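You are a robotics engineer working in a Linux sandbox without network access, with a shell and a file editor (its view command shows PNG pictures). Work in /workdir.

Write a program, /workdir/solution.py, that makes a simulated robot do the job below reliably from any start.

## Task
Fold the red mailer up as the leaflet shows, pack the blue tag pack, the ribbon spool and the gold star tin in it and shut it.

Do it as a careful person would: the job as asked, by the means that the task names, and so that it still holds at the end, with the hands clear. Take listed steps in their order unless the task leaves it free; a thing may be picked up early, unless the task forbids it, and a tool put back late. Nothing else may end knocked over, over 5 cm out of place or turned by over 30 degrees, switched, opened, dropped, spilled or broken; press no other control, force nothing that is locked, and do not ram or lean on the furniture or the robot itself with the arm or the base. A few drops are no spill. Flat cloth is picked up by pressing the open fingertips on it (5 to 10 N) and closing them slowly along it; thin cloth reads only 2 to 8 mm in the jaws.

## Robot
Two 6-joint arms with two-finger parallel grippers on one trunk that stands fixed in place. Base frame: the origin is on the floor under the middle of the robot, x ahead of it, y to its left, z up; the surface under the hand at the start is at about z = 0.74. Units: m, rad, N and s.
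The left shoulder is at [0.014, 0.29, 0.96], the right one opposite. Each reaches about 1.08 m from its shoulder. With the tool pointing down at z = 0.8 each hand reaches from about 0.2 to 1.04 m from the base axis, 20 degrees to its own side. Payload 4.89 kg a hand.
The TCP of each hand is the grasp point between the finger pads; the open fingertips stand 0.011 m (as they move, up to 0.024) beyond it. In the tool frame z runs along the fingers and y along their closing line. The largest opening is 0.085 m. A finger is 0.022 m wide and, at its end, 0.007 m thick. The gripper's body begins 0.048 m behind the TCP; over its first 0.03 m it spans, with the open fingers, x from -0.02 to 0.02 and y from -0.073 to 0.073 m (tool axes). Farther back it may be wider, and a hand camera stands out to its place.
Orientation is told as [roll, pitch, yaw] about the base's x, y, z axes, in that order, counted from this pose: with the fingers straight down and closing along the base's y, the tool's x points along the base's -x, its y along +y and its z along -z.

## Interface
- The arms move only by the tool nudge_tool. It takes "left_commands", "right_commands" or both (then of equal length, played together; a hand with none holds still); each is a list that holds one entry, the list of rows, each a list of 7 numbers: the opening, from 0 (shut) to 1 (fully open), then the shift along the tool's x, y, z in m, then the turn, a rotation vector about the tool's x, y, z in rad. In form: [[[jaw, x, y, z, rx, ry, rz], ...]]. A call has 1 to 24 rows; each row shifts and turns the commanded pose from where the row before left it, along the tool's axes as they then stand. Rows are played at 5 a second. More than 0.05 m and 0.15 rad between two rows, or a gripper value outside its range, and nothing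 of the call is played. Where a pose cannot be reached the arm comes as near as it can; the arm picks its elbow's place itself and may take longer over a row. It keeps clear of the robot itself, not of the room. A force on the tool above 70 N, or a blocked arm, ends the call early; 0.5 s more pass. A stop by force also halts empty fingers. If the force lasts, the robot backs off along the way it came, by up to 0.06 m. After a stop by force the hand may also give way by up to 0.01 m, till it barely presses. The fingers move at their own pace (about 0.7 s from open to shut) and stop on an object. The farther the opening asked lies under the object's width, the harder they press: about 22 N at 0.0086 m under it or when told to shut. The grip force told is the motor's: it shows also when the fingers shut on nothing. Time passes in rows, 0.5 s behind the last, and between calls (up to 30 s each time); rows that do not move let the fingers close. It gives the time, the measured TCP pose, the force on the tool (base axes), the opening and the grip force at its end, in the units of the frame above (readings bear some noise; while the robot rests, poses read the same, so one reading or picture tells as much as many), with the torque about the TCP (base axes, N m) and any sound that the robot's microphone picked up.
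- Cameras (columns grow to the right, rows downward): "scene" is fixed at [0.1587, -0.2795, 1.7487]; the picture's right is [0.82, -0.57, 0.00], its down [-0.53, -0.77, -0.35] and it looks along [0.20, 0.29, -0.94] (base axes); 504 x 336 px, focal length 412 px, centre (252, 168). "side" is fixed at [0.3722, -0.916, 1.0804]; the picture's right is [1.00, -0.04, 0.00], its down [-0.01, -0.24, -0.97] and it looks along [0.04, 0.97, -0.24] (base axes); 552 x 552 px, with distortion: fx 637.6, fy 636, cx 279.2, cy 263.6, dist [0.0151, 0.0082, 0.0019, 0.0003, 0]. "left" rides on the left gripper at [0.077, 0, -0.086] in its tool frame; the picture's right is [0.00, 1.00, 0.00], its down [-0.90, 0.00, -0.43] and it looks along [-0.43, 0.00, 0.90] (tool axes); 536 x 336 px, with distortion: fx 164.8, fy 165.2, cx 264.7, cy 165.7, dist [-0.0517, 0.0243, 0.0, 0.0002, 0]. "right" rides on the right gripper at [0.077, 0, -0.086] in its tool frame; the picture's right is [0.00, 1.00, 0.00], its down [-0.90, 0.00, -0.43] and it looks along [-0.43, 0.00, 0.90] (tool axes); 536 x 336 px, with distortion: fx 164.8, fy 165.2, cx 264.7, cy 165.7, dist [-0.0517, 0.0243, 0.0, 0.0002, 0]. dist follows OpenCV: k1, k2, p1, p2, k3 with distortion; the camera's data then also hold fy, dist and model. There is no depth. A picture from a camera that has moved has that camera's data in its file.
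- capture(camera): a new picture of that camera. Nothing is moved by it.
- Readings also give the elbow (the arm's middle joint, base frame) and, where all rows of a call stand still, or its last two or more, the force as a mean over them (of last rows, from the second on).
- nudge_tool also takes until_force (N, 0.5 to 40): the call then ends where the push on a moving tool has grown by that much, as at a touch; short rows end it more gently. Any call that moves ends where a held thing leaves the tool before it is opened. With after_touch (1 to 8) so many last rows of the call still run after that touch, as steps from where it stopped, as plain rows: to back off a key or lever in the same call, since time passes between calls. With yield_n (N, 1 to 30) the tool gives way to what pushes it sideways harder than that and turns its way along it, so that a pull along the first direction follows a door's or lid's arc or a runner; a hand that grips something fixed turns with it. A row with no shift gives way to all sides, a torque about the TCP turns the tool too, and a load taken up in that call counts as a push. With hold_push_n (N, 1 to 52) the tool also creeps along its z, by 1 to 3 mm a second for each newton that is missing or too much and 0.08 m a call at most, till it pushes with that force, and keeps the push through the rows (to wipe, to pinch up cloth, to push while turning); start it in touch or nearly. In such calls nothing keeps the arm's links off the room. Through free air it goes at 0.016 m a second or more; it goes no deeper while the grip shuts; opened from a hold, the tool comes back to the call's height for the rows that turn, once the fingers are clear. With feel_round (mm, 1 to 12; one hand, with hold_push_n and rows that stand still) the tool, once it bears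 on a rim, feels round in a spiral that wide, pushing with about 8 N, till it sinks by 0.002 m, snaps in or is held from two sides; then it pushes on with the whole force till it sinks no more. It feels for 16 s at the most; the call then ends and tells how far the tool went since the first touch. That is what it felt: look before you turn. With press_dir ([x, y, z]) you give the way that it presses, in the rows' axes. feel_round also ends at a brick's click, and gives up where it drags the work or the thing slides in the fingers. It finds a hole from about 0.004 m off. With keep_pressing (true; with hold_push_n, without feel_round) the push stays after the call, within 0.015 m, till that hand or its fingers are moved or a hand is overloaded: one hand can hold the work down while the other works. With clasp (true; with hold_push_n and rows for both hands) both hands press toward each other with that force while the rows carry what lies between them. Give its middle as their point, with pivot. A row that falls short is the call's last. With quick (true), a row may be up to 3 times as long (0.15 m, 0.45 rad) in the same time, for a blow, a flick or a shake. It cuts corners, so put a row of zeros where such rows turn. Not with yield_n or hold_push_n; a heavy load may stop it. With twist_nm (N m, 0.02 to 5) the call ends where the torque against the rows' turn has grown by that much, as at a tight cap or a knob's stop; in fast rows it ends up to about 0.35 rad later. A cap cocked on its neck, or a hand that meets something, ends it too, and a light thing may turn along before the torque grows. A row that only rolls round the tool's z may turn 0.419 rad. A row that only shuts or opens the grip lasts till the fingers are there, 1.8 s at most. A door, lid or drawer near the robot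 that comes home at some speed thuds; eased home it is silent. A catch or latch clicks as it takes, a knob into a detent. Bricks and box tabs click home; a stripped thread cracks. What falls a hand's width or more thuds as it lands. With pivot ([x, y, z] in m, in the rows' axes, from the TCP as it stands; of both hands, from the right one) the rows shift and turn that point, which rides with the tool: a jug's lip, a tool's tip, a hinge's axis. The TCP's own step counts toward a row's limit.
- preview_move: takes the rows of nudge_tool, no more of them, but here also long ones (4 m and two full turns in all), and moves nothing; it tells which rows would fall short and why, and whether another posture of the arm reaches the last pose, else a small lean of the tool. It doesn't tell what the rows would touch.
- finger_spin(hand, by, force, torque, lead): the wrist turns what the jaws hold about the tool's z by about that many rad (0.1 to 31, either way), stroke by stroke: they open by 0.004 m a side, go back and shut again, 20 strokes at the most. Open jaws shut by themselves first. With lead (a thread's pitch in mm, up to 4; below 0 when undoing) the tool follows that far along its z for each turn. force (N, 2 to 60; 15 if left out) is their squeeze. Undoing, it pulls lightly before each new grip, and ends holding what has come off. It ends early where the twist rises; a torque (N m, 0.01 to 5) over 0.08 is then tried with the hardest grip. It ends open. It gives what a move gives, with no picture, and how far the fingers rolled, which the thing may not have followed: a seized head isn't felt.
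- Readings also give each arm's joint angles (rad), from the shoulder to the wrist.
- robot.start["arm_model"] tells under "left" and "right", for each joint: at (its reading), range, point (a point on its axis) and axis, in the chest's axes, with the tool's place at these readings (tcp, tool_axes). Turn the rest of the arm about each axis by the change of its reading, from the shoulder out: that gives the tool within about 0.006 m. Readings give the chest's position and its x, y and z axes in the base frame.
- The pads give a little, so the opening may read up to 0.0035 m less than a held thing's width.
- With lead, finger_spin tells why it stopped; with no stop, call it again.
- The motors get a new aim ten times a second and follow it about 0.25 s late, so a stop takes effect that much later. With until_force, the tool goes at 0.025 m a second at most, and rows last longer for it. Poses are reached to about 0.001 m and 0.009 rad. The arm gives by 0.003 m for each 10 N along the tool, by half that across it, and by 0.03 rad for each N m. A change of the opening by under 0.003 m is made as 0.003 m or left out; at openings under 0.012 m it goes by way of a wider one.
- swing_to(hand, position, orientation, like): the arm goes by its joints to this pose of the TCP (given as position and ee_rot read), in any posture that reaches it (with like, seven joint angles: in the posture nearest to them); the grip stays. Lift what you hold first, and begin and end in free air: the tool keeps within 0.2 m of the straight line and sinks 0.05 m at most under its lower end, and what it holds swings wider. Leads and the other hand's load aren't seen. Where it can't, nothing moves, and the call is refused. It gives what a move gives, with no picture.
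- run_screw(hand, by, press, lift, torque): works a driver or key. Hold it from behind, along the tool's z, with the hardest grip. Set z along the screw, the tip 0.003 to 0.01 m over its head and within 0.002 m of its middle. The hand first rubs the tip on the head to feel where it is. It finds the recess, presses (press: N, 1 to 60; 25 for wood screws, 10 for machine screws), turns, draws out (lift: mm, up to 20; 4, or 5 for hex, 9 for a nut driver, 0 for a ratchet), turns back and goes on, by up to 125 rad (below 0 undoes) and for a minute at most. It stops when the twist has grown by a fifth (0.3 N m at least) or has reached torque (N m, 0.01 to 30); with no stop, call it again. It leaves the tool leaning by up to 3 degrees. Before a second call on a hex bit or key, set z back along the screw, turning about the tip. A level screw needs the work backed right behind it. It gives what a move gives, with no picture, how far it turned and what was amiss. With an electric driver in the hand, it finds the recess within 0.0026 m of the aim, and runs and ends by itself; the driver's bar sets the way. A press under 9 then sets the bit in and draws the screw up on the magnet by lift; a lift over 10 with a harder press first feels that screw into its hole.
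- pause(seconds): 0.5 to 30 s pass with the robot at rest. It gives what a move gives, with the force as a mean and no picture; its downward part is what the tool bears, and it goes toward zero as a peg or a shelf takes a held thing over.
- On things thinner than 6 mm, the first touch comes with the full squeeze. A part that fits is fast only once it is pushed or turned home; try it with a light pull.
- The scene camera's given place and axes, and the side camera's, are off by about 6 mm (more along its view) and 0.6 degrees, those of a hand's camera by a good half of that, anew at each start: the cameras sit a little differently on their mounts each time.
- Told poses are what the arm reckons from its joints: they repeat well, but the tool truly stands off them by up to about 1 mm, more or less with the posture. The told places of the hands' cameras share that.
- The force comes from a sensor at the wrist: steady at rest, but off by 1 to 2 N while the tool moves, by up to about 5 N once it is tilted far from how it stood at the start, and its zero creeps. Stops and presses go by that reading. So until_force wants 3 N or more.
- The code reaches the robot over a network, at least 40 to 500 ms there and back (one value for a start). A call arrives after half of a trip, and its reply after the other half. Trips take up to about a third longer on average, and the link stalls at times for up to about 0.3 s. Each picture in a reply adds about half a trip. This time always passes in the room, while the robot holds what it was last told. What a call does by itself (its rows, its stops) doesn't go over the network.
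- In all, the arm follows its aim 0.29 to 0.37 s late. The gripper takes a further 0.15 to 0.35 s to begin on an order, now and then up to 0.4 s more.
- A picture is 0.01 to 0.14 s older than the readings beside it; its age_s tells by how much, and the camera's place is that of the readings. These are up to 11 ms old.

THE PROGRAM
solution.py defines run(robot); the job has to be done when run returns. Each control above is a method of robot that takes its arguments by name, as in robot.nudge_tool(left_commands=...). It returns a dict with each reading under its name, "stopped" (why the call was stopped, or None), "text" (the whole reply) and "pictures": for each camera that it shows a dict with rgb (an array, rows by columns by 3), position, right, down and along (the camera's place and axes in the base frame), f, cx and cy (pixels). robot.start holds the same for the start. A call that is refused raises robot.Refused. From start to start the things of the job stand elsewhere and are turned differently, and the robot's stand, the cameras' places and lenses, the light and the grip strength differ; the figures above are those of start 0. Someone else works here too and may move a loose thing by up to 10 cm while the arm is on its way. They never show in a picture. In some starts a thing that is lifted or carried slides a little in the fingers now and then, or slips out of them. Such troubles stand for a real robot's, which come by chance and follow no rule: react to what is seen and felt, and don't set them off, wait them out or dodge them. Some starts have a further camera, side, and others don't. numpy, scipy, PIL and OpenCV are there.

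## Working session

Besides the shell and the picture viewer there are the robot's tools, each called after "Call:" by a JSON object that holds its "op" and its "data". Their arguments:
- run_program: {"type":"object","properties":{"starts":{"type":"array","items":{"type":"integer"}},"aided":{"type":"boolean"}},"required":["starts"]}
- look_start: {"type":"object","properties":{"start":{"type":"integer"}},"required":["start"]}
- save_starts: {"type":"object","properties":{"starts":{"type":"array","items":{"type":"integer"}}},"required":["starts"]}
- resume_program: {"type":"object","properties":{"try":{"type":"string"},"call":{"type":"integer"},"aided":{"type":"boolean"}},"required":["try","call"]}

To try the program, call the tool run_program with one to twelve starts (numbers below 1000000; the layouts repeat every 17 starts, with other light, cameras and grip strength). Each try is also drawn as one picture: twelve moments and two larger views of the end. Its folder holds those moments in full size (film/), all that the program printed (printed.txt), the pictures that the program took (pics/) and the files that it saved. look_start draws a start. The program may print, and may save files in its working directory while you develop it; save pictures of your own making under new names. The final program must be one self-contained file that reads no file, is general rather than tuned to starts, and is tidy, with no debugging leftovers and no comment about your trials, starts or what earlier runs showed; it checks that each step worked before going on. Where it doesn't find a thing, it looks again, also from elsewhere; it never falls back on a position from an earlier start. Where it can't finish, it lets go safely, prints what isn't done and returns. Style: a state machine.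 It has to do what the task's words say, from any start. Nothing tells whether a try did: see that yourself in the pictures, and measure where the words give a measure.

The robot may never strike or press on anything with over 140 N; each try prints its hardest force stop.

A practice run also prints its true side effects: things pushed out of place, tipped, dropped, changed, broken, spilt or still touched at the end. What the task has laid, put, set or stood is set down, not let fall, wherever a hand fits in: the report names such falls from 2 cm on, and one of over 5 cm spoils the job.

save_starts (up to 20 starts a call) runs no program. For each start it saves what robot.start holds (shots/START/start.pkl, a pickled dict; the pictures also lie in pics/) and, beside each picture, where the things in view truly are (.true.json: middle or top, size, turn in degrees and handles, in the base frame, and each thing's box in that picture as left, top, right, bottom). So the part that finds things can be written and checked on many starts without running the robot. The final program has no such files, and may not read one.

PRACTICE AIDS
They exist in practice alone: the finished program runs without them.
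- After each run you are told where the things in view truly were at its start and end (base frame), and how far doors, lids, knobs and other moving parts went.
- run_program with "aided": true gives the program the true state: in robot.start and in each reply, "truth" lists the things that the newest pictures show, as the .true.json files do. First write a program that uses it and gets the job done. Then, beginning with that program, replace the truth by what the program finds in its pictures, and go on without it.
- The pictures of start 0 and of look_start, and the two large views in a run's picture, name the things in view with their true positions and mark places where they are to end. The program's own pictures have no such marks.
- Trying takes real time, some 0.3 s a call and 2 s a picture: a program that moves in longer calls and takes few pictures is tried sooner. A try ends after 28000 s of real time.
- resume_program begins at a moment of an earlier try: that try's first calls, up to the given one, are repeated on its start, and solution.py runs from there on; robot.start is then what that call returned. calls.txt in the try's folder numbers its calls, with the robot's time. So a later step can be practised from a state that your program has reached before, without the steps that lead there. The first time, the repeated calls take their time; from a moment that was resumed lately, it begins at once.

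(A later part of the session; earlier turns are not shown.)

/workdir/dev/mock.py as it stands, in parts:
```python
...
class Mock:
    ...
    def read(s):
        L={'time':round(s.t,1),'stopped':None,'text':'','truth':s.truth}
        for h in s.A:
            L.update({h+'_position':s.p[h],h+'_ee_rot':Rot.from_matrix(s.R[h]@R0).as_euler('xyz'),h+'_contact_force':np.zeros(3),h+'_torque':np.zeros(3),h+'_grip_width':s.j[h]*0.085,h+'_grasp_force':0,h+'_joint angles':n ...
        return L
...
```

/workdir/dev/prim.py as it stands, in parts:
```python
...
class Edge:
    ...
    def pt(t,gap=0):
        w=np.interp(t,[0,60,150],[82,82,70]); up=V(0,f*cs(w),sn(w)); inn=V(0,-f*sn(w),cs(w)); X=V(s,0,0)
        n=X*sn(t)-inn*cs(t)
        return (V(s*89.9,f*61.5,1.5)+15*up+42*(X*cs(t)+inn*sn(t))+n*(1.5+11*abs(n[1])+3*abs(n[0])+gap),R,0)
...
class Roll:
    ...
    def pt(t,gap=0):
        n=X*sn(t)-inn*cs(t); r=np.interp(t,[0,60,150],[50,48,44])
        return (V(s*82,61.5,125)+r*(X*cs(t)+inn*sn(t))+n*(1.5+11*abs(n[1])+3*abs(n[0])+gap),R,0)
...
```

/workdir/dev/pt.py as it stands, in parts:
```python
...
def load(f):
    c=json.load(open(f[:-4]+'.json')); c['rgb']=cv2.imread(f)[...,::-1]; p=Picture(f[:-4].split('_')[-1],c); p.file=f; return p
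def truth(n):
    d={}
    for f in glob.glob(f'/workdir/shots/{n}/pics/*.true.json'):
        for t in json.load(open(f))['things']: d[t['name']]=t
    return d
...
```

```bash
cd /workdir && cat dev/lib1.py dev/prim.py dev/e21.py
```

```text
import numpy as np, cv2, json, pickle, os, time
from scipy.spatial.transform import Rotation as Rot
np.set_printoptions(precision=4,suppress=True,linewidth=200)
R0=np.diag([-1.,1.,-1.])
D=np.pi/180
def rpy2R(rpy): return Rot.from_euler('xyz',rpy).as_matrix()@R0
def R2rpy(R): return Rot.from_matrix(R@R0).as_euler('xyz')
def rv(v): return Rot.from_rotvec(v).as_matrix()
def Rx(a): return rv([a*D,0,0])
def Ry(a): return rv([0,a*D,0])
def Rz(a): return rv([0,0,a*D])
def V(*a): return np.array(a,float)
def ori(z,x):
    z=V(*z);z/=np.linalg.norm(z);x=V(*x);x-=z*(x@z);x/=np.linalg.norm(x)
    return np.stack([x,np.cross(z,x),z],1)
def tipz(j):
    y=0.037-0.0427*(1-j)
    return 0.011+np.sqrt(0.0575**2-y*y)-0.044
SHORT={'front wall':'F','back wall':'B','lid':'lid','tuck flap':'tuck','right lid wing':'Rw','left lid wing':'Lw','right back ear':'RBe','left back ear':'LBe','right front ear':'RFe','left front ear':'LFe','right outer wall':'Ro','right wall top':'Rt','right inner wall':'Ri','left outer wall':'Lo','left wall top':'Lt','left inner wall':'Li'}
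class Bot:
    """poses are fingertip poses in the mailer frame, mm"""
    def __init__(s,robot,resume=None):
        s.r=robot; s.last=robot.start; s.p={};s.R={};s.j={}; s.n=0
        for h in('left','right'): s.sync(h); s.j[h]=min(1,s.last[h+'_grip_width']/0.085)
        s.truth={}; s.states={}; s.x={}
        if resume:
            import glob
            s.states={k:v for k,v in pickle.load(open(glob.glob(f'/workdir/runs/{resume[0]:03d}_*')[0]+'/states.pkl','rb')).items() if k<=resume[1]}
            s.__dict__.update(pickle.loads(s.states[resume[1]])); s.note()
        else: s.note(); s.frame()
    def save(s):
        s.states[s.n]=pickle.dumps({k:getattr(s,k) for k in ('p','R','j','n','o','M','truth','x')}); pickle.dump(s.states,open('states.pkl','wb'))
    def note(s):
        s.now={t['name']:t for t in s.last.get('truth',[])}; s.truth.update(s.now)
    def frame(s,m=None):
        m=m or s.truth['red mailer']; s.o=V(m['centre'][0],m['centre'][1],0.74); s.M=Rz(m['yaw'])
    def sync(s,h):
        s.p[h]=np.array(s.last[h+'_position'],float); s.R[h]=rpy2R(s.last[h+'_ee_rot'])
    def world(s,p,R,j):
        R=s.M@R; return s.o+s.M@V(*p)/1000-R[:,2]*tipz(j),R
    def local(s,h,meas=False):
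        p,R=(np.array(s.last[h+'_position']),rpy2R(s.last[h+'_ee_rot'])) if meas else (s.p[h],s.R[h])
        return s.M.T@(p+R[:,2]*tipz(s.j[h])-s.o)*1000,s.M.T@R,s.j[h]
    def call(s,name,**kw):
        s.n+=1; L=getattr(s.r,name)(**kw)
        if 'time' in L: s.last=L
        if 'truth' in L: s.last['truth']=L['truth']; s.note()
        s.save()
        return L
    def move(s,left=None,right=None,step=40,turn=8,tag='',quiet=False,go=True,**kw):
        """each hand: list of (p,R,j) (None keeps); equal lengths"""
        W={h:([w] if isinstance(w,tuple) else w) for h,w in(('left',left),('right',right)) if w is not None}
        if type(s.r).__name__=="Mock": s.r.tag=tag
        cur={h:s.local(h) for h in W}; seq={h:[] for h in W}
        for i in range(max(map(len,W.values()))):
            tg={};n=1
            for h in W:
                w=tuple(W[h][min(i,len(W[h])-1)])+(None,None)
                t=[cur[h][k] if w[k] is None else w[k] for k in range(3)]; t[0]=V(*t[0]); tg[h]=t
                ang=np.linalg.norm(Rot.from_matrix(cur[h][1].T@t[1]).as_rotvec())/D
                n=max(n,int(np.ceil(np.linalg.norm(t[0]-cur[h][0])/step-1e-6)),int(np.ceil(ang/turn-1e-6)))
            for h in W:
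                a,t=cur[h],tg[h]; w=Rot.from_matrix(a[1].T@t[1]).as_rotvec()
                for k in range(1,n+1):
                    j=a[2]+(t[2]-a[2])*k/n
                    seq[h].append((*s.world(a[0]+(t[0]-a[0])*k/n,a[1]@rv(w*k/n),j),j))
                cur[h]=t
        N=len(next(iter(seq.values())))
        k=-24
        while k+24<N:
            k+=24; cmd={}
            for h in W:
                rows=[]
                for p,R,j in seq[h][k:k+24]:
                    rows.append([float(v) for v in (min(1,max(0,j)),*(s.R[h].T@(p-s.p[h])),*Rot.from_matrix(s.R[h].T@R).as_rotvec())]); s.p[h],s.R[h],s.j[h]=p,R,j
                cmd[h+'_commands']=[rows]
            L=s.call('nudge_tool',**cmd,**kw)
            short=[l for l in L['text'].split('\n') if 'out of reach' in l]
            if short: print('SHORT',short[0][:260]); [s.sync(h) for h in W]; s.save(); break
            if L['stopped'] or kw.get('hold_push_n') or kw.get('yield_n'):
                for h in W: s.sync(h)
                s.save()
                if L['stopped'] and go and 'held thing left' in L['stopped']:
                    row=int(L['stopped'].split('row ')[1].split()[0]); print('(left@%d)'%row,end=''); k+=max(1,row-1)-24; L['stopped']=None
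                elif L['stopped']: break
        if not quiet or L['stopped']: s.show(tag,W)
        return L
    def show(s,tag='',hands=('left','right')):
        L=s.last; t=f"#{s.n} {tag} t={L['time']}"
        for h in hands:
            m=s.local(h,True)[0]
            f=lambda v:','.join(f'{a:.1f}' for a in v)
            t+=f" |{h[0]} {f(m)} e{f(m-s.local(h)[0])} F{f(s.M.T@L[h+'_contact_force'])}"+(f" w{L[h+'_grip_width']*1000:.1f}" if L[h+'_grip_width']>0.0004 else '')
        print(t, ('TOUCH' if 'as much as was asked' in (L['stopped'] or '') else L['stopped'] or ''), *[l for l in L['text'].split('\n') if 'sound' in l or 'hear' in l], end=' ')
        s.angles()
    def angles(s):
        t=' '.join(f"{v}={s.now['red mailer '+k]['now']:.0f}" for k,v in SHORT.items() if 'red mailer '+k in s.now and abs(s.now['red mailer '+k]['now'])>0.5)
        if 'red mailer' in s.now:
            m=s.now['red mailer']; t+=" @%d,%d,%d"%tuple(np.round(s.M.T@(V(*m['centre'])-s.o)*1000))+f" y{m['yaw']:.0f}"+(f" tilt{m['tilt']}" if m['tilt'] else '')
        print('>>',t if t!=getattr(s,'prev',None) else '')
        s.prev=t
    def cap(s,*cams):
        for c in cams: L=s.call('capture',camera=c)
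        s.angles(); return L
    def pause(s,t):
        s.call('pause',seconds=t); s.show('pause',())
DOWN=ori([0,0,-1],[0,-1,0])
HAND={1:'right',-1:'left'}
Z=V(0,0,1)
def sn(a): return np.sin(a*D)
def cs(a): return np.cos(a*D)
def mir(s,v): return V(s*v[0],v[1],v[2])
def tool(s,z,x): return ori(mir(s,z),mir(s,x))
def lean(s,t,cam=(0,-1,0),ty=0): return tool(s,(-np.tan(t*D),-np.tan(ty*D),-1),cam)
def ang(b,n): return b.truth['red mailer '+n]['now']
def mv(b,h,w,**kw): return b.move(**{h:w},**kw)
def mock(b): return type(b.r).__name__=='Mock'
def look(b,*cams):
    b.cap(*(cams or ('side' if 'side' in b.r.start['pictures'] else 'scene',)))
    if not mock(b) and 'red mailer' in b.now: b.frame()
def hold(b,h,p,R,j=0,F=30,hi=16,z=3):
    low=z+3+7*np.sqrt(1-R[2,2]**2)
    mv(b,h,[((p[0],p[1],z+hi),R,j),((p[0],p[1],low),)],quiet=True)
    d=b.local(h)[1].T@V(0,0,-1)
    mv(b,h,[((p[0],p[1],low),)]*4,hold_push_n=F,keep_pressing=True,press_dir=[float(v) for v in d],tag='hold')
def release(b,h,up=30):
    mv(b,h,[(b.local(h)[0]+Z*up,)],step=15,quiet=True); b.sync(h)
class Edge:
    def __init__(e,hinge,u,L,cam,tilt=10):
        e.h=V(*hinge)+Z*1.5; e.u=V(*u); e.L=L; e.R=ori(-e.u*sn(tilt)-Z*cs(tilt),cam); e.out=e.u*cs(tilt)-Z*sn(tilt)
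    def at(e,a,r,off=0): return e.h+r*(e.u*cs(a)+Z*sn(a))+off*(e.u*sn(a)-Z*cs(a))
    def finger(e,p,j): return (p-e.out*j*42.5,e.R,j)
def crease(b,h,e,pre=10,top=58,tag=''):
    j=0.3; P=e.at(0,e.L+7)-Z*1.5
    mv(b,h,[e.finger(P+Z*30,j),e.finger(P+Z*6,j)],quiet=True)
    mv(b,h,[e.finger(P-Z*4,j)],step=3,until_force=3,tag='table')
    A=lambda:b.local(h)[0]+e.out*j*42.5
    z0=A()[2] if not mock(b) else 0.7
    P[2]=z0
    mv(b,h,[e.finger(P,j),e.finger(P-e.u*13,j)],step=3,until_force=3.5,tag='edge')
    L=(A()-e.h)@e.u if not mock(b) else e.L
    pt=lambda a,p,dz=0:e.finger(e.at(a,L-p)+Z*(z0-1.5+dz),j)
    mv(b,h,[pt(0,0,-1),pt(0,pre/2,-1),pt(0,pre,-1),pt(0,pre,-1)]+[pt(a,pre,-0.5) for a in (1,2.5,4.5,7,10,14,18,23,28,34,40,46,52,top)],tag=tag+' L%.1f'%L)
    mv(b,h,[pt(a,pre) for a in (50,40,32)]+[pt(30,-12)],quiet=True)
def push_up(b,h,e,end=80,deep=22):
    j=0.5; pt=lambda a:e.finger(e.at(a,e.L,1.5)+e.R[:,2]*np.interp(a,[15,40,80],[10,12,deep]),j)
    mv(b,h,[e.finger(e.at(0,e.L+8)+Z*25,j),e.finger(e.at(0,e.L+8)+Z*5,j)]+[pt(a) for a in list(range(15,end,8))+[end]],tag='up')
def pinch(b,h,e,a=80,deep=22):
    p=e.at(a,e.L-deep)
    mv(b,h,[(p-e.out*(j*42.5-1.5),e.R,j) for j in (0.4,0.3,0.2,0.1)]+[(p,e.R,0)]*4,tag='pinch')
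def carry(b,hands,o,yaw):
    M=Rz(yaw); T=b.M.T@M; t=b.M.T@(o-b.o)*1000; W={}
    for h in hands:
        p,R,j=b.local(h); dy=np.degrees(np.arctan2(T[1,0],T[0,0])); n=max(2,int(np.linalg.norm(t)/15+abs(dy)/4))
        W[h]=[(Rz(dy*k/n)@p+t*k/n,Rz(dy*k/n)@R) for k in range(1,n+1)]
    b.move(**W,tag='carry'); b.o,b.M=o,M; b.save()
def back_wall(b,s=-1):
    h,g=HAND[s],HAND[-s]; e=Edge((s*15,254.1,0),(0,1,0),66,(s,0,0)); HR=lean(-s,42)
    b.move(**{g:((-s*20,185,120),HR,0),h:((s*40,300,150),e.R,0.3)},quiet=True)
    hold(b,g,(-s*20,185),HR)
    crease(b,h,e,tag='tuck'); b.angles()
    push_up(b,h,e); pinch(b,h,e)
    release(b,g); mv(b,g,((-s*20,20,30),),quiet=True); hold(b,g,(-s*20,20),HR,F=20)
    def ch(a):
        f=80+a*48/138; d=V(0,cs(f),sn(f)); return (V(s*15,61.5+193.6*cs(a),1.5+193.6*sn(a))+44*d,ori(-d,(s,0,0)))
    mv(b,h,[ch(a) for a in range(4,61,7)],tag='chain')
    m=b.o; tx=min(0.62,m[0]+0.18)
    carry(b,(h,g),V(tx,max(m[1],0.08)+0.03,0.74),-90)
    mv(b,h,[ch(a) for a in (50,40,32)],quiet=True)
    release(b,g); HS=lean(-s,25)
    mv(b,g,((-s*160,0,30),HS),quiet=True); hold(b,g,(-s*160,0),HS,F=35)
    mv(b,h,[ch(a) for a in list(range(40,131,7))+[134,138]],tag='over'); b.cap('side')
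    b.pause(8)
    mv(b,h,[ch(a) for a in range(131,79,-8)],tag='back')
    p,R=ch(83); mv(b,h,[(p,R,0.5)]*3+[(p-R[:,2]*50,)],tag='free'); b.sync(h)
    release(b,g); look(b)
def front_wall(b,s=1):
    h,g=HAND[s],HAND[-s]; X=s*0; e=Edge((s*35,-61.5,0),(0,-1,0),72.4,(s,0,0)); HR=lean(-s,40)
    b.move(**{h:[((s*220,-40,150),),((s*200,-150,150),e.R,0.3)],g:[((-s*120,-40,300),),((-s*150,15,150),HR,0)]},quiet=True)
    b.move(**{g:((X,22,40),)},quiet=True)
    hold(b,g,(X,22),HR); mv(b,h,((s*35,-150,60),),quiet=True)
    crease(b,h,e,pre=11,tag='front'); push_up(b,h,e,end=88,deep=12)
    j=0.2; R=ori((0,sn(20),-cs(20)),(s,0,0)); out=V(0,-cs(20),-sn(20))
    pt=lambda a:(e.at(a,60,1.5)-out*j*42.5,R,j)
    mv(b,h,[pt(a) for a in (100,110,120,128,134,138)],tag='over'); b.cap('side'); b.pause(8)
    mv(b,h,[pt(a) for a in (125,110,95,80,68)]+[(pt(68)[0]+Z*50,)],tag='free')
    release(b,g); look(b)
def hold_in(b,s,F=30):
    """hand of side s presses the floor inside the box"""
    g=HAND[s]; R=lean(s,15,cam=(1,0,0)); p=b.local(g)[0]
    mv(b,g,[((p[0],p[1],max(p[2],125)),),((s*46,-4,125),R,0),((s*46,-4,40),)],quiet=True); hold(b,g,(s*46,-4),R,F=F)
def ear(b,s,f,top=152,wait=6):
    """f=+1 back, -1 front"""
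    h=HAND[s]; R=lean(s,47)
    def pt(t,gap=0):
        w=np.interp(t,[0,60,150],[82,82,70]); up=V(0,f*cs(w),sn(w)); inn=V(0,-f*sn(w),cs(w)); X=V(s,0,0)
        n=X*sn(t)-inn*cs(t)
        return (V(s*89.9,f*61.5,1.5)+15*up+42*(X*cs(t)+inn*sn(t))+n*(1.5+11*abs(n[1])+3*abs(n[0])+gap),R,0)
    mv(b,h,[(pt(0,12)[0]+V(s*45,0,12),R,0),pt(0,12)]+[pt(t) for t in range(0,91,15)],tag='ear90')
    mv(b,h,[pt(t) for t in (105,120,135,145,top)],tag='ear'); b.pause(wait)
    mv(b,h,[pt(t) for t in (135,115,95,75)]+[(pt(75)[0]+V(s*65,0,15),)],tag='free')
def ears(b,s):
    h=HAND[s]; p=b.local(h)[0]
    mv(b,h,[((p[0],p[1],max(p[2],125)),),((s*200,-10,125),lean(s,47),0),((s*190,70,45),)],quiet=True)
    hold_in(b,-s)
    ear(b,s,1); mv(b,h,((s*180,-40,40),),quiet=True); ear(b,s,-1); b.cap('side')
def side_crease(b,s):
    h=HAND[s]; e=Edge((s*173.7,0,0),(s,0,0),69.6,(0,-1,0)); p=b.local(h)[0]
    mv(b,h,[((s*230,p[1],100),e.R,0.3)],quiet=True)
    crease(b,h,e,pre=9,tag='inner')
class Roll:
    def __init__(k,s): k.s=s; k.X=V(s,0,0)
    def Bt(k,q,w,t,g=0): q=V(*q)+V(cs(t),-sn(t))*w/2; return (k.X*q[0]+Z*(q[1]+11*sn(g))+V(0,g*0.8,0),Rx(g)@lean(k.s,t),w/85)
    def AB(k,a,q,g=0): d=V(*a)-V(*q); d[1]/=cs(g); return k.Bt((V(*a)+V(*q))/2-d/2,np.hypot(*d),np.degrees(np.arctan2(-d[1],d[0])),g)
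    def rl(k,rho,r=42):
        lt=np.interp(rho,[0,130,180],[0,14,60]); return V(93.5-7.3*sn(lt),74.4+7.3*cs(lt))+r*V(-sn(rho),cs(rho))+1.5*V(cs(rho),sn(rho))
def side_lift(b,s):
    h=HAND[s]; e=Edge((s*173.7,0,0),(s,0,0),69.6,(0,-1,0)); X=V(s,0,0)
    push_up(b,h,e); pinch(b,h,e)
    def ch(a,f,r=32,j=0): d=X*cs(f)+Z*sn(f); return (X*93.5+Z*1.5+79.5*(X*cs(a)+Z*sn(a))+r*d,ori(-d,(0,-1,0)),j)
    mv(b,h,[ch(a,80+a/8) for a in list(range(16,87,7))+[86,86]],tag='outer')
    mv(b,h,[ch(86,90,32,0.25)]*2+[ch(70,85,45,0.3),ch(55,80,60,0.3),ch(45,70,85,0.35)],step=15,tag='let')
def side_roll(b,s):
    h=HAND[s]; k=Roll(s)
    mv(b,h,[k.Bt((215,130),40,40),k.Bt((205,78),64,55)],tag='out')
    mv(b,h,[k.Bt((135,78),64,55),k.Bt((100,88),64,55)],step=15,tag='in')
    mv(b,h,[k.Bt((80,98),62,55),k.AB((96,60),k.rl(50))],step=10,tag='outer')
    mv(b,h,[k.AB((96,z),k.rl(r),g) for r,z,g in ((65,60,5),(80,59,11),(95,57,17),(110,53,22),(122,49,25))],tag='r122')
def side_shut(b,s):
    h=HAND[s]; k=Roll(s); X=k.X
    mv(b,h,[k.AB((96,z),k.rl(r,q),25) for r,z,q in ((135,44,45),(141,41,46),(147,38,47),(152,35,48),(157,33,49),(161,30,50),(165,28,51),(168,26,52),(171,24,53))],tag='r171')
    R=Rx(25)@DOWN; P=lambda z,j:(X*90+V(0,20,z),R,j)
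    mv(b,h,[P(26,0.16)]*3+[P(20,0.16)],tag='near')
    mv(b,h,[P(20,0.16)]*6,hold_push_n=15,press_dir=[float(v) for v in R.T@V(0,0,-1)],tag='palm')
    mv(b,h,[(b.local(h)[0],R,0)]*5,tag='squeeze')
    side_click(b,s)
def side_click(b,s):
    h=HAND[s]; R=Rx(25)@DOWN; d=[float(v) for v in R.T@V(0,0,-1)]
    mv(b,h,[(b.local(h)[0],R,0)]*6,hold_push_n=45,press_dir=d,tag='press45')
    mv(b,h,[(b.local(h)[0],R,0.2)]*8,hold_push_n=45,press_dir=d,tag='open')
    p=b.local(h,True)[0]
    mv(b,h,[(p+Z*15,R,0.35)],quiet=True); b.sync(h); mv(b,h,[(p+Z*110,)],tag='free')
def lid_up(b,s):
    h=HAND[s]; R=lean(s,65); P=lambda x,y,z:((s*x,y,z),R,0); p=b.local(h)[0]
    mv(b,h,[((p[0],p[1],110),)],quiet=True); b.sync(h)
    mv(b,h,[((s*150,0,140),),P(220,20,140),P(180,135,140),P(110,135,140)],quiet=True); mv(b,h,[P(110,100,140),P(110,75,140)],step=10,tag='sqB')
def lid_off(b,s):
    h=HAND[s]; R=lean(s,65); P=lambda x,y,z:((s*x,y,z),R,0)
    mv(b,h,[P(110,115,140),P(200,115,140),P(230,0,130)],quiet=True)
def square(b,s):
    h=HAND[s]; R=lean(s,65); P=lambda x,y,z:((s*x,y,z),R,0)
    mv(b,h,[P(150,-105,55),P(78,-105,55),P(78,-85,55)],quiet=True); mv(b,h,[P(78,-73,55)],step=4,tag='sqF')
    mv(b,h,[P(78,-95,55),P(180,-95,80),P(180,135,140),P(110,135,140)],quiet=True); mv(b,h,[P(110,100,140),P(110,73,140)],step=10,tag='sqB')
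    mv(b,h,[P(110,125,140)],step=10,quiet=True); mv(b,h,[P(200,125,140),P(230,0,120)],tag='free')
def astride(b,s,F=25):
    h=HAND[s]; R=Rx(27)@DOWN; P=lambda t,j:(V(s*90,-3,21)-R[:,2]*t,R,j); p=b.local(h)[0]
    mv(b,h,[((p[0],min(p[1],-50),max(p[2],120)),),P(110,0.35),P(4,0.35)],quiet=True)
    d=[float(v) for v in R.T@V(0,0,-1)]
    mv(b,h,[P(4,0.35)]*6,hold_push_n=10,press_dir=d,quiet=True)
    mv(b,h,[(b.local(h)[0],R,0)]*6,quiet=True)
    mv(b,h,[(b.local(h)[0],R,0)]*4,hold_push_n=F,press_dir=d,keep_pressing=True,tag='astride')
def leave(b,s):
    h=HAND[s]; p,R,j=b.local(h,True)
    mv(b,h,[(b.local(h)[0],R,0.35)]*4+[(p-R[:,2]*25,)],quiet=True); b.sync(h); mv(b,h,[(p-R[:,2]*110,)],quiet=True)
def wing(b,s,top=174):
    h=HAND[s]; R=lean(s,68); X=V(s,0,0); inn=V(0,-1,0)
    def pt(t,gap=0):
        n=X*sn(t)-inn*cs(t); r=np.interp(t,[0,60,150],[50,48,44])
        return (V(s*82,61.5,125)+r*(X*cs(t)+inn*sn(t))+n*(1.5+11*abs(n[1])+3*abs(n[0])+gap),R,0)
    p=b.local(h)[0]
    mv(b,h,[((s*200,-30,max(140,p[2])),),((s*210,-30,140),R,0),((s*200,90,125),),pt(0,14)],quiet=True)
    mv(b,h,[pt(t) for t in (0,8,16,24,32,45,60,75,90,105,120,135,150,160)],tag='w160')
    mv(b,h,[pt(t) for t in (168,top)],tag='wing'); b.cap('side'); b.pause(4)
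    mv(b,h,[pt(t) for t in (155,135,115,95,75)]+[(pt(75)[0]+V(s*65,-30,15),)],tag='free')
def flap(b,s,top=88):
    h=HAND[s]
    def pt(f,j,r=44): d=V(0,-sn(f),cs(f)); return (V(s*20,61.5,194)+r*d,ori(-d,(s,0,0)),j)
    p,R,j=pt(10,0.7,90)
    mv(b,h,[((s*150,20,285),R,j),(p,),pt(10,0.7)],quiet=True)
    mv(b,h,[pt(10,j) for j in (0.5,0.3,0.1,0,0,0,0)],tag='pinch')
    mv(b,h,[pt(f,0) for f in (25,40,55)],tag='f55')
    mv(b,h,[pt(f,0) for f in (70,80,top,top,top,top)],tag='flap'); b.cap('side')
    mv(b,h,[pt(f,0) for f in (75,62,52)]+[pt(52,0.4)]*4+[pt(46,0.4,95)],tag='free'); b.cap('side')
def rim(b,s,F=35):
    h=HAND[s]; R=lean(s,24,cam=(1,0,0)); p=b.local(h)[0]
    mv(b,h,[((s*130,-30,125),R,0)],quiet=True); hold(b,h,(s*97,-15),R,F=F,z=74)
def lid_pose(s,lam,phi,a,r,g=20):
    u=V(-sn(lam),cs(lam)); H=V(61.5,74.5); A=H+(119.6-a)*u+1.5*V(cs(lam),sn(lam)); t=lam+phi
    Q=H+119.6*u+r*V(-sn(t),cs(t))+1.5*V(cs(t),sn(t))
    return two(s,A,Q,g)
def two(s,A,Q,g):
    d=V(*A)-V(*Q); m=(V(*A)+V(*Q))/2; t=np.degrees(np.arctan2(d[1],d[0]))
    R=Rx(t)@lean(s,g,cam=(1,0,0))
    return (V(s*10,*m)+Rx(t)@Z*11*sn(g),R,np.hypot(*d)/85)
def close(b,s):
    h=HAND[s]; P=lambda *a:lid_pose(s,*a)
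    def arc(f):
        r=np.interp(f,[50,107],[54,42]); Q=V(61.5,194)+r*V(-sn(f),cs(f))+(1.5+7*max(0,cs(f)))*V(cs(f),sn(f))
        return two(s,Q+V(54,0),Q,20)
    p,R,j=arc(25)
    mv(b,h,[((p[0],b.local(h)[0][1],285),),((p[0],p[1],285),R,j),(p,)],quiet=True)
    mv(b,h,[arc(f) for f in (40,55,70,80)],tag='f80')
    mv(b,h,[arc(f) for f in (90,99,107)],tag='f107'); b.cap('side')
    mv(b,h,[P(l,108,15,40) for l in (2,6,10,14,18,22)],tag='l20'); b.cap('side')
    mv(b,h,[P(*a) for a in ((28,109,20,39),(34,110,25,38),(40,111,30,37),(46,112,35,36),(52,113,40,34))],tag='l50',until_force=12); b.cap('side')
    if not mock(b) and ang(b,'lid')<40: return
    mv(b,h,[P(*a) for a in ((56,113,42,32),(60,113,44,30))],tag='l60',until_force=15)
    mv(b,h,[P(*a) for a in ((64,113,45,28),(68,110,45,26))],tag='l68',until_force=15); b.cap('side')
    A=lambda l,a:V(61.5,74.5)+(119.6-a)*V(-sn(l),cs(l))+1.5*V(cs(l),sn(l))
    mv(b,h,[two(s,A(l,a),A(l,a)+V(-w,dz),20) for l,a,w,dz in ((69,45,55,-5),(72,40,60,0),(76,35,60,5),(80,30,60,8),(85,25,60,10))],tag='l85'); b.cap('side')
    mv(b,h,[two(s,A(l,25),A(l,25)+V(-60,10),20) for l in (88,90,92,94,96)],until_force=15,tag='shut'); b.cap('side'); b.pause(8)
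    mv(b,h,[(b.local(h)[0]+Z*40,),(b.local(h)[0]+V(s*100,0,100),)],tag='free')
def run(robot):
    if type(robot).__name__=='Mock':
        b=Bot(robot); b.o=V(0.63,0.13,0.74); b.M=Rz(-92); b.move(left=((-160,0,140),DOWN,0),right=((200,-30,260),DOWN,0)); rim(b,-1)
    else: b=Bot(robot,(36,204))
    flap(b,1); close(b,1); release(b,'left'); mv(b,'left',((-200,-30,200),)); b.pause(20); b.cap('side','scene')
```

```bash
cd /workdir && cat dev/pt.py tmp/t.py dev/kin.py dev/mock.py dev/m.py tmp/lay.py; ls shots/0 shots/0/pics runs runs/038*
```

```text
# offline perception helpers
import glob,json,pickle,time,sys
exec(''.join(open(f).read() for f in sorted(glob.glob('/workdir/dev/src/[0-2]*.py'))))
np.set_printoptions(precision=2,suppress=True,linewidth=200)
def load(f):
    c=json.load(open(f[:-4]+'.json')); c['rgb']=cv2.imread(f)[...,::-1]; p=Picture(f[:-4].split('_')[-1],c); p.file=f; return p
def truth(n):
    d={}
    for f in glob.glob(f'/workdir/shots/{n}/pics/*.true.json'):
        for t in json.load(open(f))['things']: d[t['name']]=t
    return d
def draw(e,p,shape,sc=2):
    im=cv2.resize(cv2.imread(p.file),None,fx=sc,fy=sc,interpolation=cv2.INTER_CUBIC)
    for n,(A,o) in unfold(shape).items():
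        px=(e.project(p,PANELS[n].border@A.T+o)+0.5)*sc-0.5
        cv2.polylines(im,[np.round(px*8).astype(np.int32)],True,(255,255,0),1,cv2.LINE_AA,3)
    names,local,normal,target=e.edges(p,shape,4); at=e.project(p,place_points(unfold(shape),names,local))
    for q in at+normal*(target-(at*normal).sum(1))[:,None]: cv2.circle(im,tuple(np.round(((q+.5)*sc-.5)*8).astype(int)),8,(0,255,0),-1,cv2.LINE_AA,3)
    return im
def sheet(ims,n,out='/workdir/tmp/a.png'):
    H=max(i.shape[0] for i in ims);W=max(i.shape[1] for i in ims);M=np.zeros((H*((len(ims)+n-1)//n),W*n,3),np.uint8)
    for k,i in enumerate(ims): M[k//n*H:k//n*H+i.shape[0],k%n*W:k%n*W+i.shape[1]]=i
    cv2.imwrite(out,M)
exec(open('/workdir/dev/pt.py').read())
acc=0;w=0
for n in range(17):
    P=[load(f'shots/{n}/pics/000_{c}.png') for c in('scene','left')]
    e=Eyes(); t=time.time(); s0=e.find_blank(P); t1=time.time(); s,sg=e.refine(P,s0,{},learn=True); m=truth(n)['red mailer']
    r=e.last[1]
    print(n,'rough',vec(s0['x']-m['centre'][0]*1e3,s0['y']-m['centre'][1]*1e3,s0['yaw']-m['yaw']),'fine',vec(s['x']-m['centre'][0]*1e3,s['y']-m['centre'][1]*1e3,s['yaw']-m['yaw']),'n',len(r),'mad %.2f'%np.median(abs(r)),'agree %.2f'%e.agreement(P,s),e.mounts['left'],'%.1f %.1f'%(t1-t,time.time()-t1))
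    A,o=frame_of(s); xs=np.arange(-260,260,.25);ys=np.arange(335,-150,-.25)
    G=np.stack(np.broadcast_arrays(xs[None],ys[:,None],3.0),-1)@A.T+o
    p=P[1]; px=e.project(p,G); ok=(sample(np.abs(p.card),px)>.99)*(px[...,1]<200)
    acc=acc+ok*sample(p.light/np.maximum(p.tone[...,0],.1),px); w=w+ok
np.save('tmp/avg.npy',acc/np.maximum(w,1))
import numpy as np, pickle
from scipy.spatial.transform import Rotation as Rot
def rod(a,t):
    K=np.array([[0,-a[2],a[1]],[a[2],0,-a[0]],[-a[1],a[0],0]]); return np.eye(3)+np.sin(t)*K+(1-np.cos(t))*K@K
class Arm:
    def __init__(s,start,h):
        m=start['arm_model'][h]; k=[0,1,3,4,5,6]; s.c=np.array(start['chest position'])
        s.q0=np.array(m['at'])[k]; s.lim=np.array(m['range'])[k]; s.P=np.array(m['point'])[k]+s.c
        s.A=np.array(m['axis'])[k]; s.A/=np.linalg.norm(s.A,axis=1)[:,None]; s.t=np.array(m['tcp'])+s.c; s.R=np.array(m['tool_axes']).T
    def fk(s,q):
        R=np.eye(3);o=np.zeros(3);P=[];A=[]
        for i in range(6):
            p=R@s.P[i]+o;a=R@s.A[i];P.append(p);A.append(a)
            r=rod(a,q[i]-s.q0[i]);R=r@R;o=r@(o-p)+p
        return R@s.t+o,R@s.R,np.array(P),np.array(A)
    def ik(s,p,R,q,n=30):
        q=q.copy()
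        for _ in range(n):
            t,Rc,P,A=s.fk(q); e=np.r_[p-t,0.3*Rot.from_matrix(R@Rc.T).as_rotvec()]
            if np.abs(e).max()<2e-4: break
            J=np.r_[np.cross(A,t-P).T,0.3*A.T]
            d=J.T@np.linalg.solve(J@J.T+2e-4*np.eye(6),e); d*=min(1,0.4/np.abs(d).max())
            q=np.clip(q+d,s.lim[:,0],s.lim[:,1])
        return q,np.abs(e).max()
    def caps(s,q,j=0):
        t,R,P,A=s.fk(q); z=R[:,2];x=R[:,0];y=R[:,1]
        S,E,W1,W2=P[1],P[2],P[3],P[4]; C=t-0.242*z; a=S-P[0]; a[2]=0; a/=np.linalg.norm(a)
        u=E+0.131*a-S;u/=np.linalg.norm(u); f=W1-E;f/=np.linalg.norm(f); w=C-W2;w/=np.linalg.norm(w); Z=np.array([0,0,1.])
        hw=0.045+0.011*j
        return {'sh':(P[0]-.25*Z,P[0]+.02*Z,.06),'uh':(S-.1*a,S+.02*a,.06),'ua':(S,S+.4*u,.05),'eh':(E+.02*a,E+.14*a,.055),'fa':(E+.01*f,E+.39*f,.038),
         'w1':(W1-.02*a,W1+.12*a,.04),'w2':(W2-.01*w,W2+.11*w,.04),'w3':(C-.02*z,C+.13*z,.04),'lk':(t-.062*z-hw*y,t-.062*z+hw*y,.02),
         'fa1':(t-.062*z-hw*y,t+.015*z-.045*j*y,.012),'fa2':(t-.062*z+hw*y,t+.015*z+.045*j*y,.012),'cam':(t-.1*z-.04*x,t-.1*z+.082*x,.02)}
def segd(a,b,c,d):
    """all pairs distances between segments a-b (n) and c-d (m)"""
    u=(b-a)[:,None];v=(d-c)[None];w=a[:,None]-c[None]
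    A=(u*u).sum(-1);B=(u*v).sum(-1);C=(v*v).sum(-1);Dd=(u*w).sum(-1);E=(v*w).sum(-1)
    s=np.clip((B*E-C*Dd)/np.maximum(A*C-B*B,1e-12),0,1);t=np.clip((B*s+E)/C,0,1);s=np.clip((B*t-Dd)/A,0,1)
    return np.linalg.norm(w+s[...,None]*u-t[...,None]*v,axis=-1)
def gap(c1,c2,k1=None,k2=None):
    k1=k1 or list(c1);k2=k2 or list(c2); f=lambda c,k,i:np.array([c[n][i] for n in k])
    d=segd(f(c1,k1,0),f(c1,k1,1),f(c2,k2,0),f(c2,k2,1))-f(c1,k1,2)[:,None]-f(c2,k2,2)[None]
    i,j=np.unravel_index(d.argmin(),d.shape); return d[i,j]*1000,k1[i]+'-'+k2[j]
def selfgap(c): return min(gap(c,c,['w1','w2','w3','lk','cam'],['sh','uh','ua']),gap(c,c,['fa'],['sh','uh']),gap(c,c,['lk','cam'],['fa','w1']))
import sys,os,json,glob,io,contextlib; sys.path.insert(0,'/workdir/dev')
from kin import *
R0=np.diag([-1.,1.,-1.])
class Mock:
    class Refused(Exception): pass
    mock=True
    def __init__(s,n):
        st=pickle.load(open(f'/workdir/shots/{n}/start.pkl','rb')); s.A={h:Arm(st,h) for h in('left','right')}
        s.q={h:a.q0.copy() for h,a in s.A.items()}; s.p={h:np.array(st[h+'_position']) for h in s.A}
        s.R={h:Rot.from_euler('xyz',st[h+'_ee_rot']).as_matrix()@R0 for h in s.A}; s.j={h:1 for h in s.A}
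        d={}
        for f in glob.glob(f'/workdir/shots/{n}/pics/*.true.json'):
            for t in json.load(open(f))['things']: d[t['name']]=t
        s.truth=list(d.values()); s.d=d; st['truth']=s.truth; s.start=st; s.n=0; s.t=0; s.log=[]; s.tag=''
    def read(s):
        L={'time':round(s.t,1),'stopped':None,'text':'','truth':s.truth}
        for h in s.A:
            L.update({h+'_position':s.p[h],h+'_ee_rot':Rot.from_matrix(s.R[h]@R0).as_euler('xyz'),h+'_contact_force':np.zeros(3),h+'_torque':np.zeros(3),h+'_grip_width':s.j[h]*0.085,h+'_grasp_force':0,h+'_joint angles':np.insert(s.q[h],2,0)})
        return L
    def nudge_tool(s,left_commands=None,right_commands=None,**kw):
        s.n+=1; C={h:c[0] for h,c in(('left',left_commands),('right',right_commands)) if c}; w={}
        for k in range(len(next(iter(C.values())))):
            s.t+=0.2
            for h,rows in C.items():
                r=np.array(rows[k]); assert np.linalg.norm(r[1:4])<=0.0501 and np.linalg.norm(r[4:])<=(0.42 if np.abs(r[4:6]).max()<1e-3 else 0.1501),(s.n,r)
                s.p[h]=s.p[h]+s.R[h]@r[1:4]; s.R[h]=s.R[h]@Rot.from_rotvec(r[4:]).as_matrix(); s.j[h]=r[0]
                s.q[h],e=s.A[h].ik(s.p[h],s.R[h],s.q[h])
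                if e>0.002: w['reach '+h]=min(w.get('reach '+h,(0,)),(-e*1000,'q='+str(np.round(s.q[h],1))))
                if abs(np.sin(s.q[h][4]))<0.25: w['sing '+h]=(abs(np.sin(s.q[h][4]))*100,'')
            c={h:s.A[h].caps(s.q[h],s.j[h]) for h in s.A}
            g=gap(c['left'],c['right'])
            if g[0]<15: w['arms']=min(w.get('arms',(99,)),g)
            for h in C:
                g=min(selfgap(c[h]),((2.74-s.q[h][2])*500,'elbow'))
                if g[0]<30: w['self '+h]=min(w.get('self '+h,(99,)),g)
                g=min(((min(c[h][k][0][2],c[h][k][1][2])-c[h][k][2]-0.74)*1000,k) for k in('fa','w1','w2','w3','cam'))
                if g[0]<30: w['low '+h]=min(w.get('low '+h,(99,)),g)
        if w: s.log.append(f"#{s.n}{s.tag} "+'; '.join(f'{k} {v[0]:.0f} {v[1]}' for k,v in w.items()))
        s.t+=0.7; return s.read()
    def capture(s,camera): s.n+=1; return {'stopped':None,'text':'','truth':s.truth,'pictures':{}}
    def pause(s,seconds): s.n+=1; s.t+=seconds; return s.read()
if __name__=='__main__':
    os.makedirs('/tmp/mock',exist_ok=True); os.chdir('/tmp/mock'); G={}; exec(open('/workdir/solution.py').read(),G)
    for n in (map(int,sys.argv[1:]) if len(sys.argv)>1 else range(17)):
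        m=Mock(n)
        with contextlib.redirect_stdout(io.StringIO()): G['run'](m)
        print(n,f'calls {m.n} t {m.t:.0f}',' | '.join(m.log[:6]),f'(+{len(m.log)-6})' if len(m.log)>6 else '')
import sys,cv2,numpy as np,glob,os
# m.py out ncols scale files...
out,n,sc=sys.argv[1],int(sys.argv[2]),float(sys.argv[3])
ims=[]
for f in sys.argv[4:]:
    crop=None
    if ':' in f: f,c=f.split(':'); crop=list(map(int,c.split(',')))
    im=cv2.imread(f)
    if crop: im=im[crop[1]:crop[3],crop[0]:crop[2]]
    im=cv2.resize(im,None,fx=sc,fy=sc,interpolation=cv2.INTER_CUBIC if sc>1 else cv2.INTER_AREA)
    cv2.putText(im,os.path.basename(f)[:-4],(4,14),0,0.5,(0,255,0),1)
    ims.append(im)
H=max(i.shape[0] for i in ims);W=max(i.shape[1] for i in ims)
r=(len(ims)+n-1)//n
M=np.zeros((H*r,W*n,3),np.uint8)
for k,i in enumerate(ims): M[k//n*H:k//n*H+i.shape[0],k%n*W:k%n*W+i.shape[1]]=i
cv2.imwrite(out,M)
import sys,json,glob,cv2,numpy as np
sys.path.insert(0,'dev'); from ortho import *
ims=[]
for s in range(17):
    d={}
    for f in glob.glob(f'shots/{s}/pics/*.true.json'):
        for t in json.load(open(f))['things']: d[t['name']]=t
    im=ortho(f'shots/{s}/pics/000_scene.png',(0,0),-90,(-0.7,0.6),(0.05,1.25),0.74,0.004)
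    px=lambda x,y:(int((-y+0.7)/0.004),int((1.25-x)/0.004))
    for n,col in(('goods board',(0,255,255)),('mailer leaflet',(255,0,255)),('red mailer',(0,255,0))):
        if n in d:
            t=d[n];a=np.radians(t['yaw']);u=np.array([np.cos(a),np.sin(a)]);v=np.array([-u[1],u[0]])
            P=[px(*(np.array(t['centre'][:2])+i*u*t['size'][0]/2+j*v*t['size'][1]/2)) for i,j in((1,1),(1,-1),(-1,-1),(-1,1))]
            cv2.polylines(im,[np.array(P)],True,col,1)
    for y in(-.42,.42): cv2.circle(im,px(.06,y),75,(255,128,0),1)
    cv2.putText(im,str(s),(4,16),0,0.6,(0,255,0),2); ims.append(im)
ims.append(ims[0]*0)
cv2.imwrite('tmp/a.png',np.vstack([np.hstack(ims[i:i+6]) for i in range(0,18,6)]))
runs:
002_start0
003_start9
004_start9
005_start9
006_start9
007_start9
008_start9
009_start9
010_start9
011_start9
012_start9
013_start9
014_start0
015_start14
015_start9
016_start9
017_start9
018_start7
019_start7
020_start7
021_start9
022_start9
023_start9
024_start9
025_start9
026_start9
027_start9
028_start9
029_start9
030_start9
031_start9
032_start9
033_start9
034_start9
035_start9
036_start9
037_start9
038_start9

runs/038_start9:
calls.txt
film
film.png
pics
printed.txt
solution.py
states.pkl

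shots/0:
pics
start.pkl

shots/0/pics:
000_left.json
000_left.png
000_left.true.json
000_right.json
000_right.png
000_right.true.json
000_scene.json
000_scene.png
000_scene.true.json
000_side.json
000_side.png
000_side.true.json
```

View /workdir/start0/pics/000_scene.png

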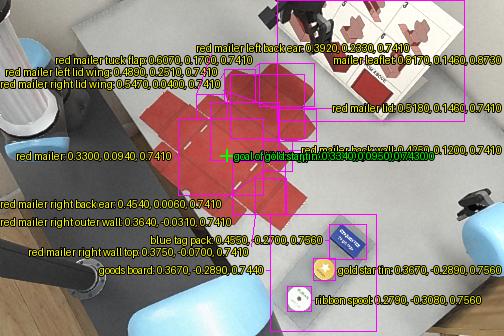

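```bash
cd /workdir && cat > tmp/ov.py <<'E'
exec(open('/workdir/dev/pt.py').read())
a=np.load('tmp/avg.npy'); 
im=np.clip(a*220,0,255).astype(np.uint8)
# symmetric average
im=cv2.cvtColor(im,cv2.COLOR_GRAY2BGR)
f=lambda P:np.round(np.c_[(P[:,0]+260)*4,(335-P[:,1])*4]*8).astype(np.int32)
for x in range(-260,261,20): cv2.line(im,((x+260)*4,0),((x+260)*4,2000),(90,60,0),1); cv2.putText(im,str(x),((x+260)*4+2,14),0,.5,(0,255,255),1)
for y in range(-140,335,20): cv2.line(im,(0,(335-y)*4),(2100,(335-y)*4),(90,60,0),1); cv2.putText(im,str(y),(1045,(335-y)*4-2),0,.5,(0,255,255),1)
for p in PANELS.values(): cv2.polylines(im,[f(p.border)],True,(0,0,255),1,cv2.LINE_AA,3)
cv2.imwrite('tmp/a.png',im[:1150,1040:1800]); cv2.imwrite('tmp/b.png',im[1000:,1000:])
E
python3 tmp/ov.py
```

```text
(no output)
```

View /workdir/tmp/a.png

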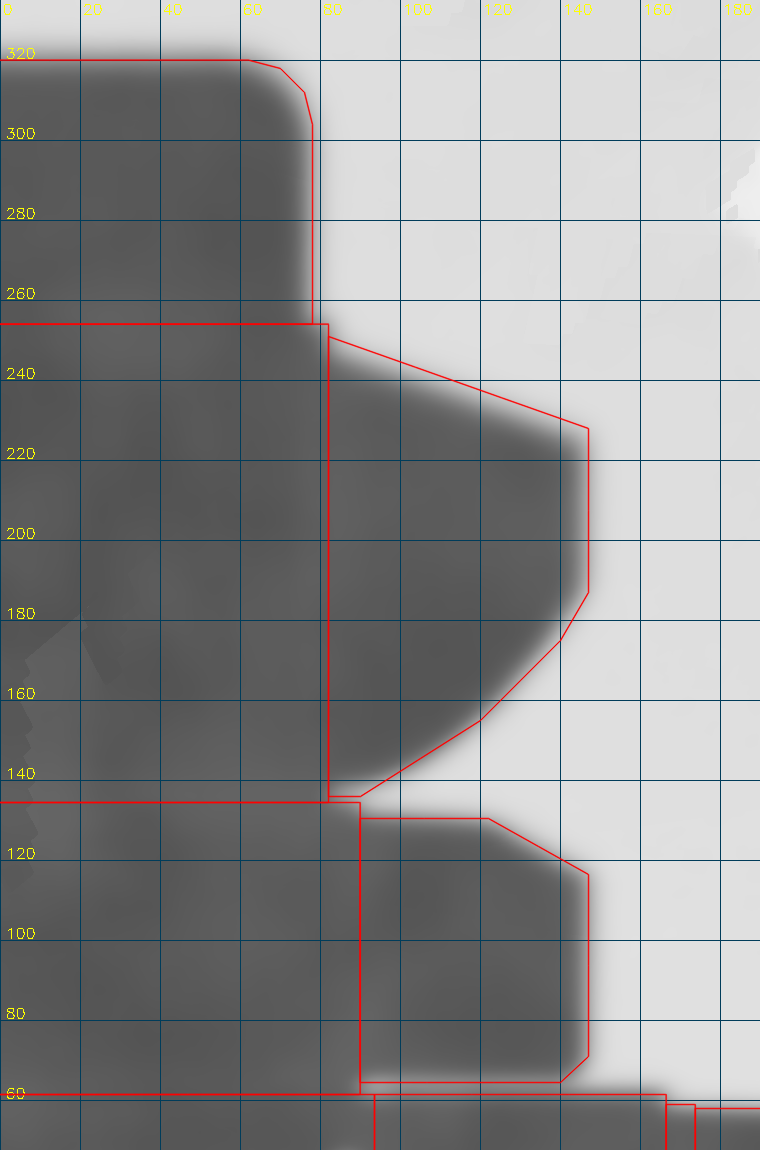

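View /workdir/tmp/b.png

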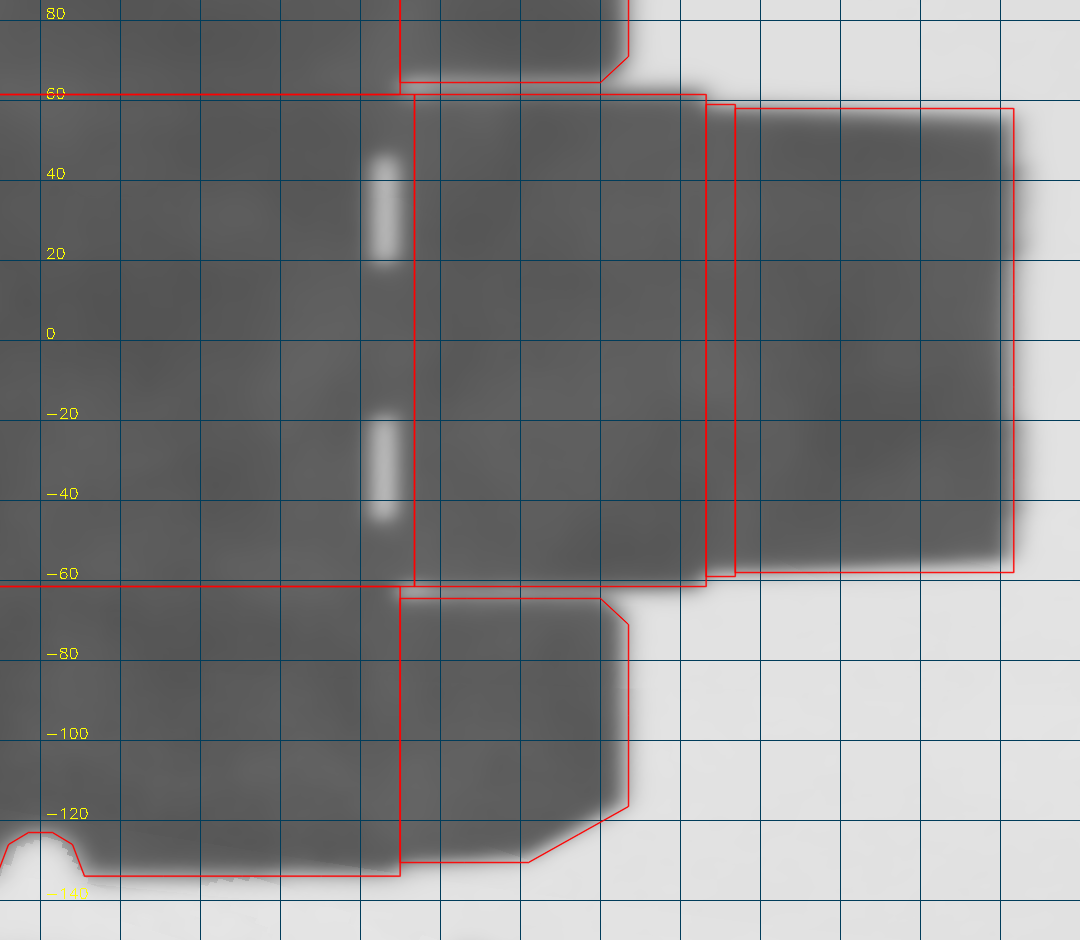

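```bash
cd /workdir && python3 tmp/lay.py && python3 - <<'E'
exec(open('/workdir/dev/pt.py').read())
for n in range(17):
    d=truth(n); st=pickle.load(open(f'shots/{n}/start.pkl','rb'))
    f=lambda k:'%4.0f %4.0f %4.0f'%(d[k]['centre'][0]*1e3,d[k]['centre'][1]*1e3,d[k]['yaw']) if k in d else '-'
    print(n,'M',f('red mailer'),'|leaf',f('mailer leaflet'),'|pack',f('blue tag pack'),'|tin',f('gold star tin'),'|spool',f('ribbon spool'),'|L',np.round(np.array(st['left_position'])*1e3),'R',np.round(np.array(st['right_position'])*1e3),'z',d['red mailer']['centre'][2], 'side' in st['pictures'])
print(sorted(set(k for n in range(17) for k in truth(n))))
print(truth(0)['mailer leaflet'])
E
```

```text
0 M  330   94  -75 |leaf  817  146  -84 |pack  455 -270  -78 |tin  367 -289  -78 |spool  279 -308  -78 |L [ 551.  103. 1068.] R [ 580. -404. 1018.] z 0.741 True
1 M  365  100  -62 |leaf  911  114  -95 |pack  505 -225  -96 |tin  415 -216  -96 |spool  326 -207  -96 |L [639. 141. 986.] R [ 688. -399.  995.] z 0.741 True
2 M  338  142  -96 |leaf  798   71  -94 |pack  492 -188  -92 |tin  402 -184  -92 |spool  313 -181  -92 |L [ 662.  170. 1006.] R [ 634. -294. 1002.] z 0.741 True
3 M  382   92  -62 |leaf  911   -9  -94 |pack  529 -259  -92 |tin  439 -256  -92 |spool  349 -253  -92 |L [ 636.  128. 1040.] R [ 619. -483. 1001.] z 0.741 True
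4 M  321  151 -104 |leaf  833  243  -79 |pack  463 -163  -75 |tin  376 -187  -75 |spool  289 -210  -75 |L [688. 274. 981.] R [ 653. -282.  981.] z 0.741 True
5 M  429  119  -87 |leaf - |pack  589 -278  -93 |tin  499 -274  -93 |spool  409 -270  -93 |L [541. 144. 978.] R [ 596. -330.  992.] z 0.741 True
6 M  422  112  -95 |leaf - |pack  450 -395 -161 |tin  420 -310 -161 |spool  390 -225 -161 |L [620.  46. 984.] R [ 484. -386. 1053.] z 0.741 True
7 M  394  166  -89 |leaf  909  187  -91 |pack  520 -183  -85 |tin  430 -191  -85 |spool  341 -200  -85 |L [ 641.  251. 1015.] R [ 678. -380. 1014.] z 0.741 True
8 M  459  168  -73 |leaf - |pack  600 -246  -91 |tin  510 -245  -91 |spool  420 -244  -91 |L [ 542.  142. 1041.] R [ 577. -370. 1080.] z 0.741 True
9 M  441   99  -81 |leaf - |pack  577 -210  -80 |tin  488 -225  -80 |spool  399 -240  -80 |L [ 540.  151. 1029.] R [ 662. -313. 1020.] z 0.741 True
10 M  367   63 -120 |leaf  880   -6  -89 |pack  516 -263  -76 |tin  429 -284  -76 |spool  342 -306  -76 |L [614. 113. 998.] R [ 559. -472. 1069.] z 0.741 True
11 M  406  103  -85 |leaf - |pack  548 -285  -87 |tin  458 -289  -87 |spool  368 -293  -87 |L [ 544.  131. 1015.] R [ 508. -373. 1068.] z 0.741 True
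12 M  319  172  -79 |leaf  853   51  -88 |pack  492 -225  -92 |tin  402 -222  -92 |spool  312 -219  -92 |L [ 648.  297. 1010.] R [ 653. -282. 1010.] z 0.741 True
13 M  453  184  -89 |leaf - |pack  457 -285  179 |tin  458 -195  179 |spool  459 -105  179 |L [ 589.  264. 1022.] R [ 689. -325. 1031.] z 0.741 True
14 M  447  252  -84 |leaf - |pack  574 -131  -86 |tin  484 -137  -86 |spool  394 -143  -86 |L [ 550.  295. 1077.] R [ 655. -243.  979.] z 0.741 True
15 M  407  256  -68 |leaf - |pack  560 -115  -92 |tin  470 -111  -92 |spool  380 -108  -92 |L [ 555.  426. 1079.] R [ 674. -209. 1014.] z 0.741 True
16 M  699  136 -129 |leaf - |pack  542 -188 -148 |tin  494 -112 -148 |spool  446  -36 -148 |L [ 599.  234. 1042.] R [ 694. -277. 1013.] z 0.741 True
['advent wreath leaflet', 'blue tag pack', 'gold star tin', 'goods board', 'mailer leaflet', 'red mailer', 'red mailer back wall', 'red mailer front wall', 'red mailer inside', 'red mailer left back ear', 'red mailer left front ear', 'red mailer left inner wall', 'red mailer left lid wing', 'red mailer left outer wall', 'red mailer left wall top', 'red mailer lid', 'red mailer right back ear', 'red mailer right front ear', 'red mailer right inner wall', 'red mailer right lid wing', 'red mailer right outer wall', 'red mailer right wall top', 'red mailer tuck flap', 'ribbon spool']
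{'name': 'mailer leaflet', 'centre': [0.817, 0.146, 0.873], 'size': [0.42, 0.193, 0.265], 'yaw': -84.0, 'tilt': 0, 'foot_top_z': [0.74, 1.005], 'box': [182, 173, 369, 321]}
```

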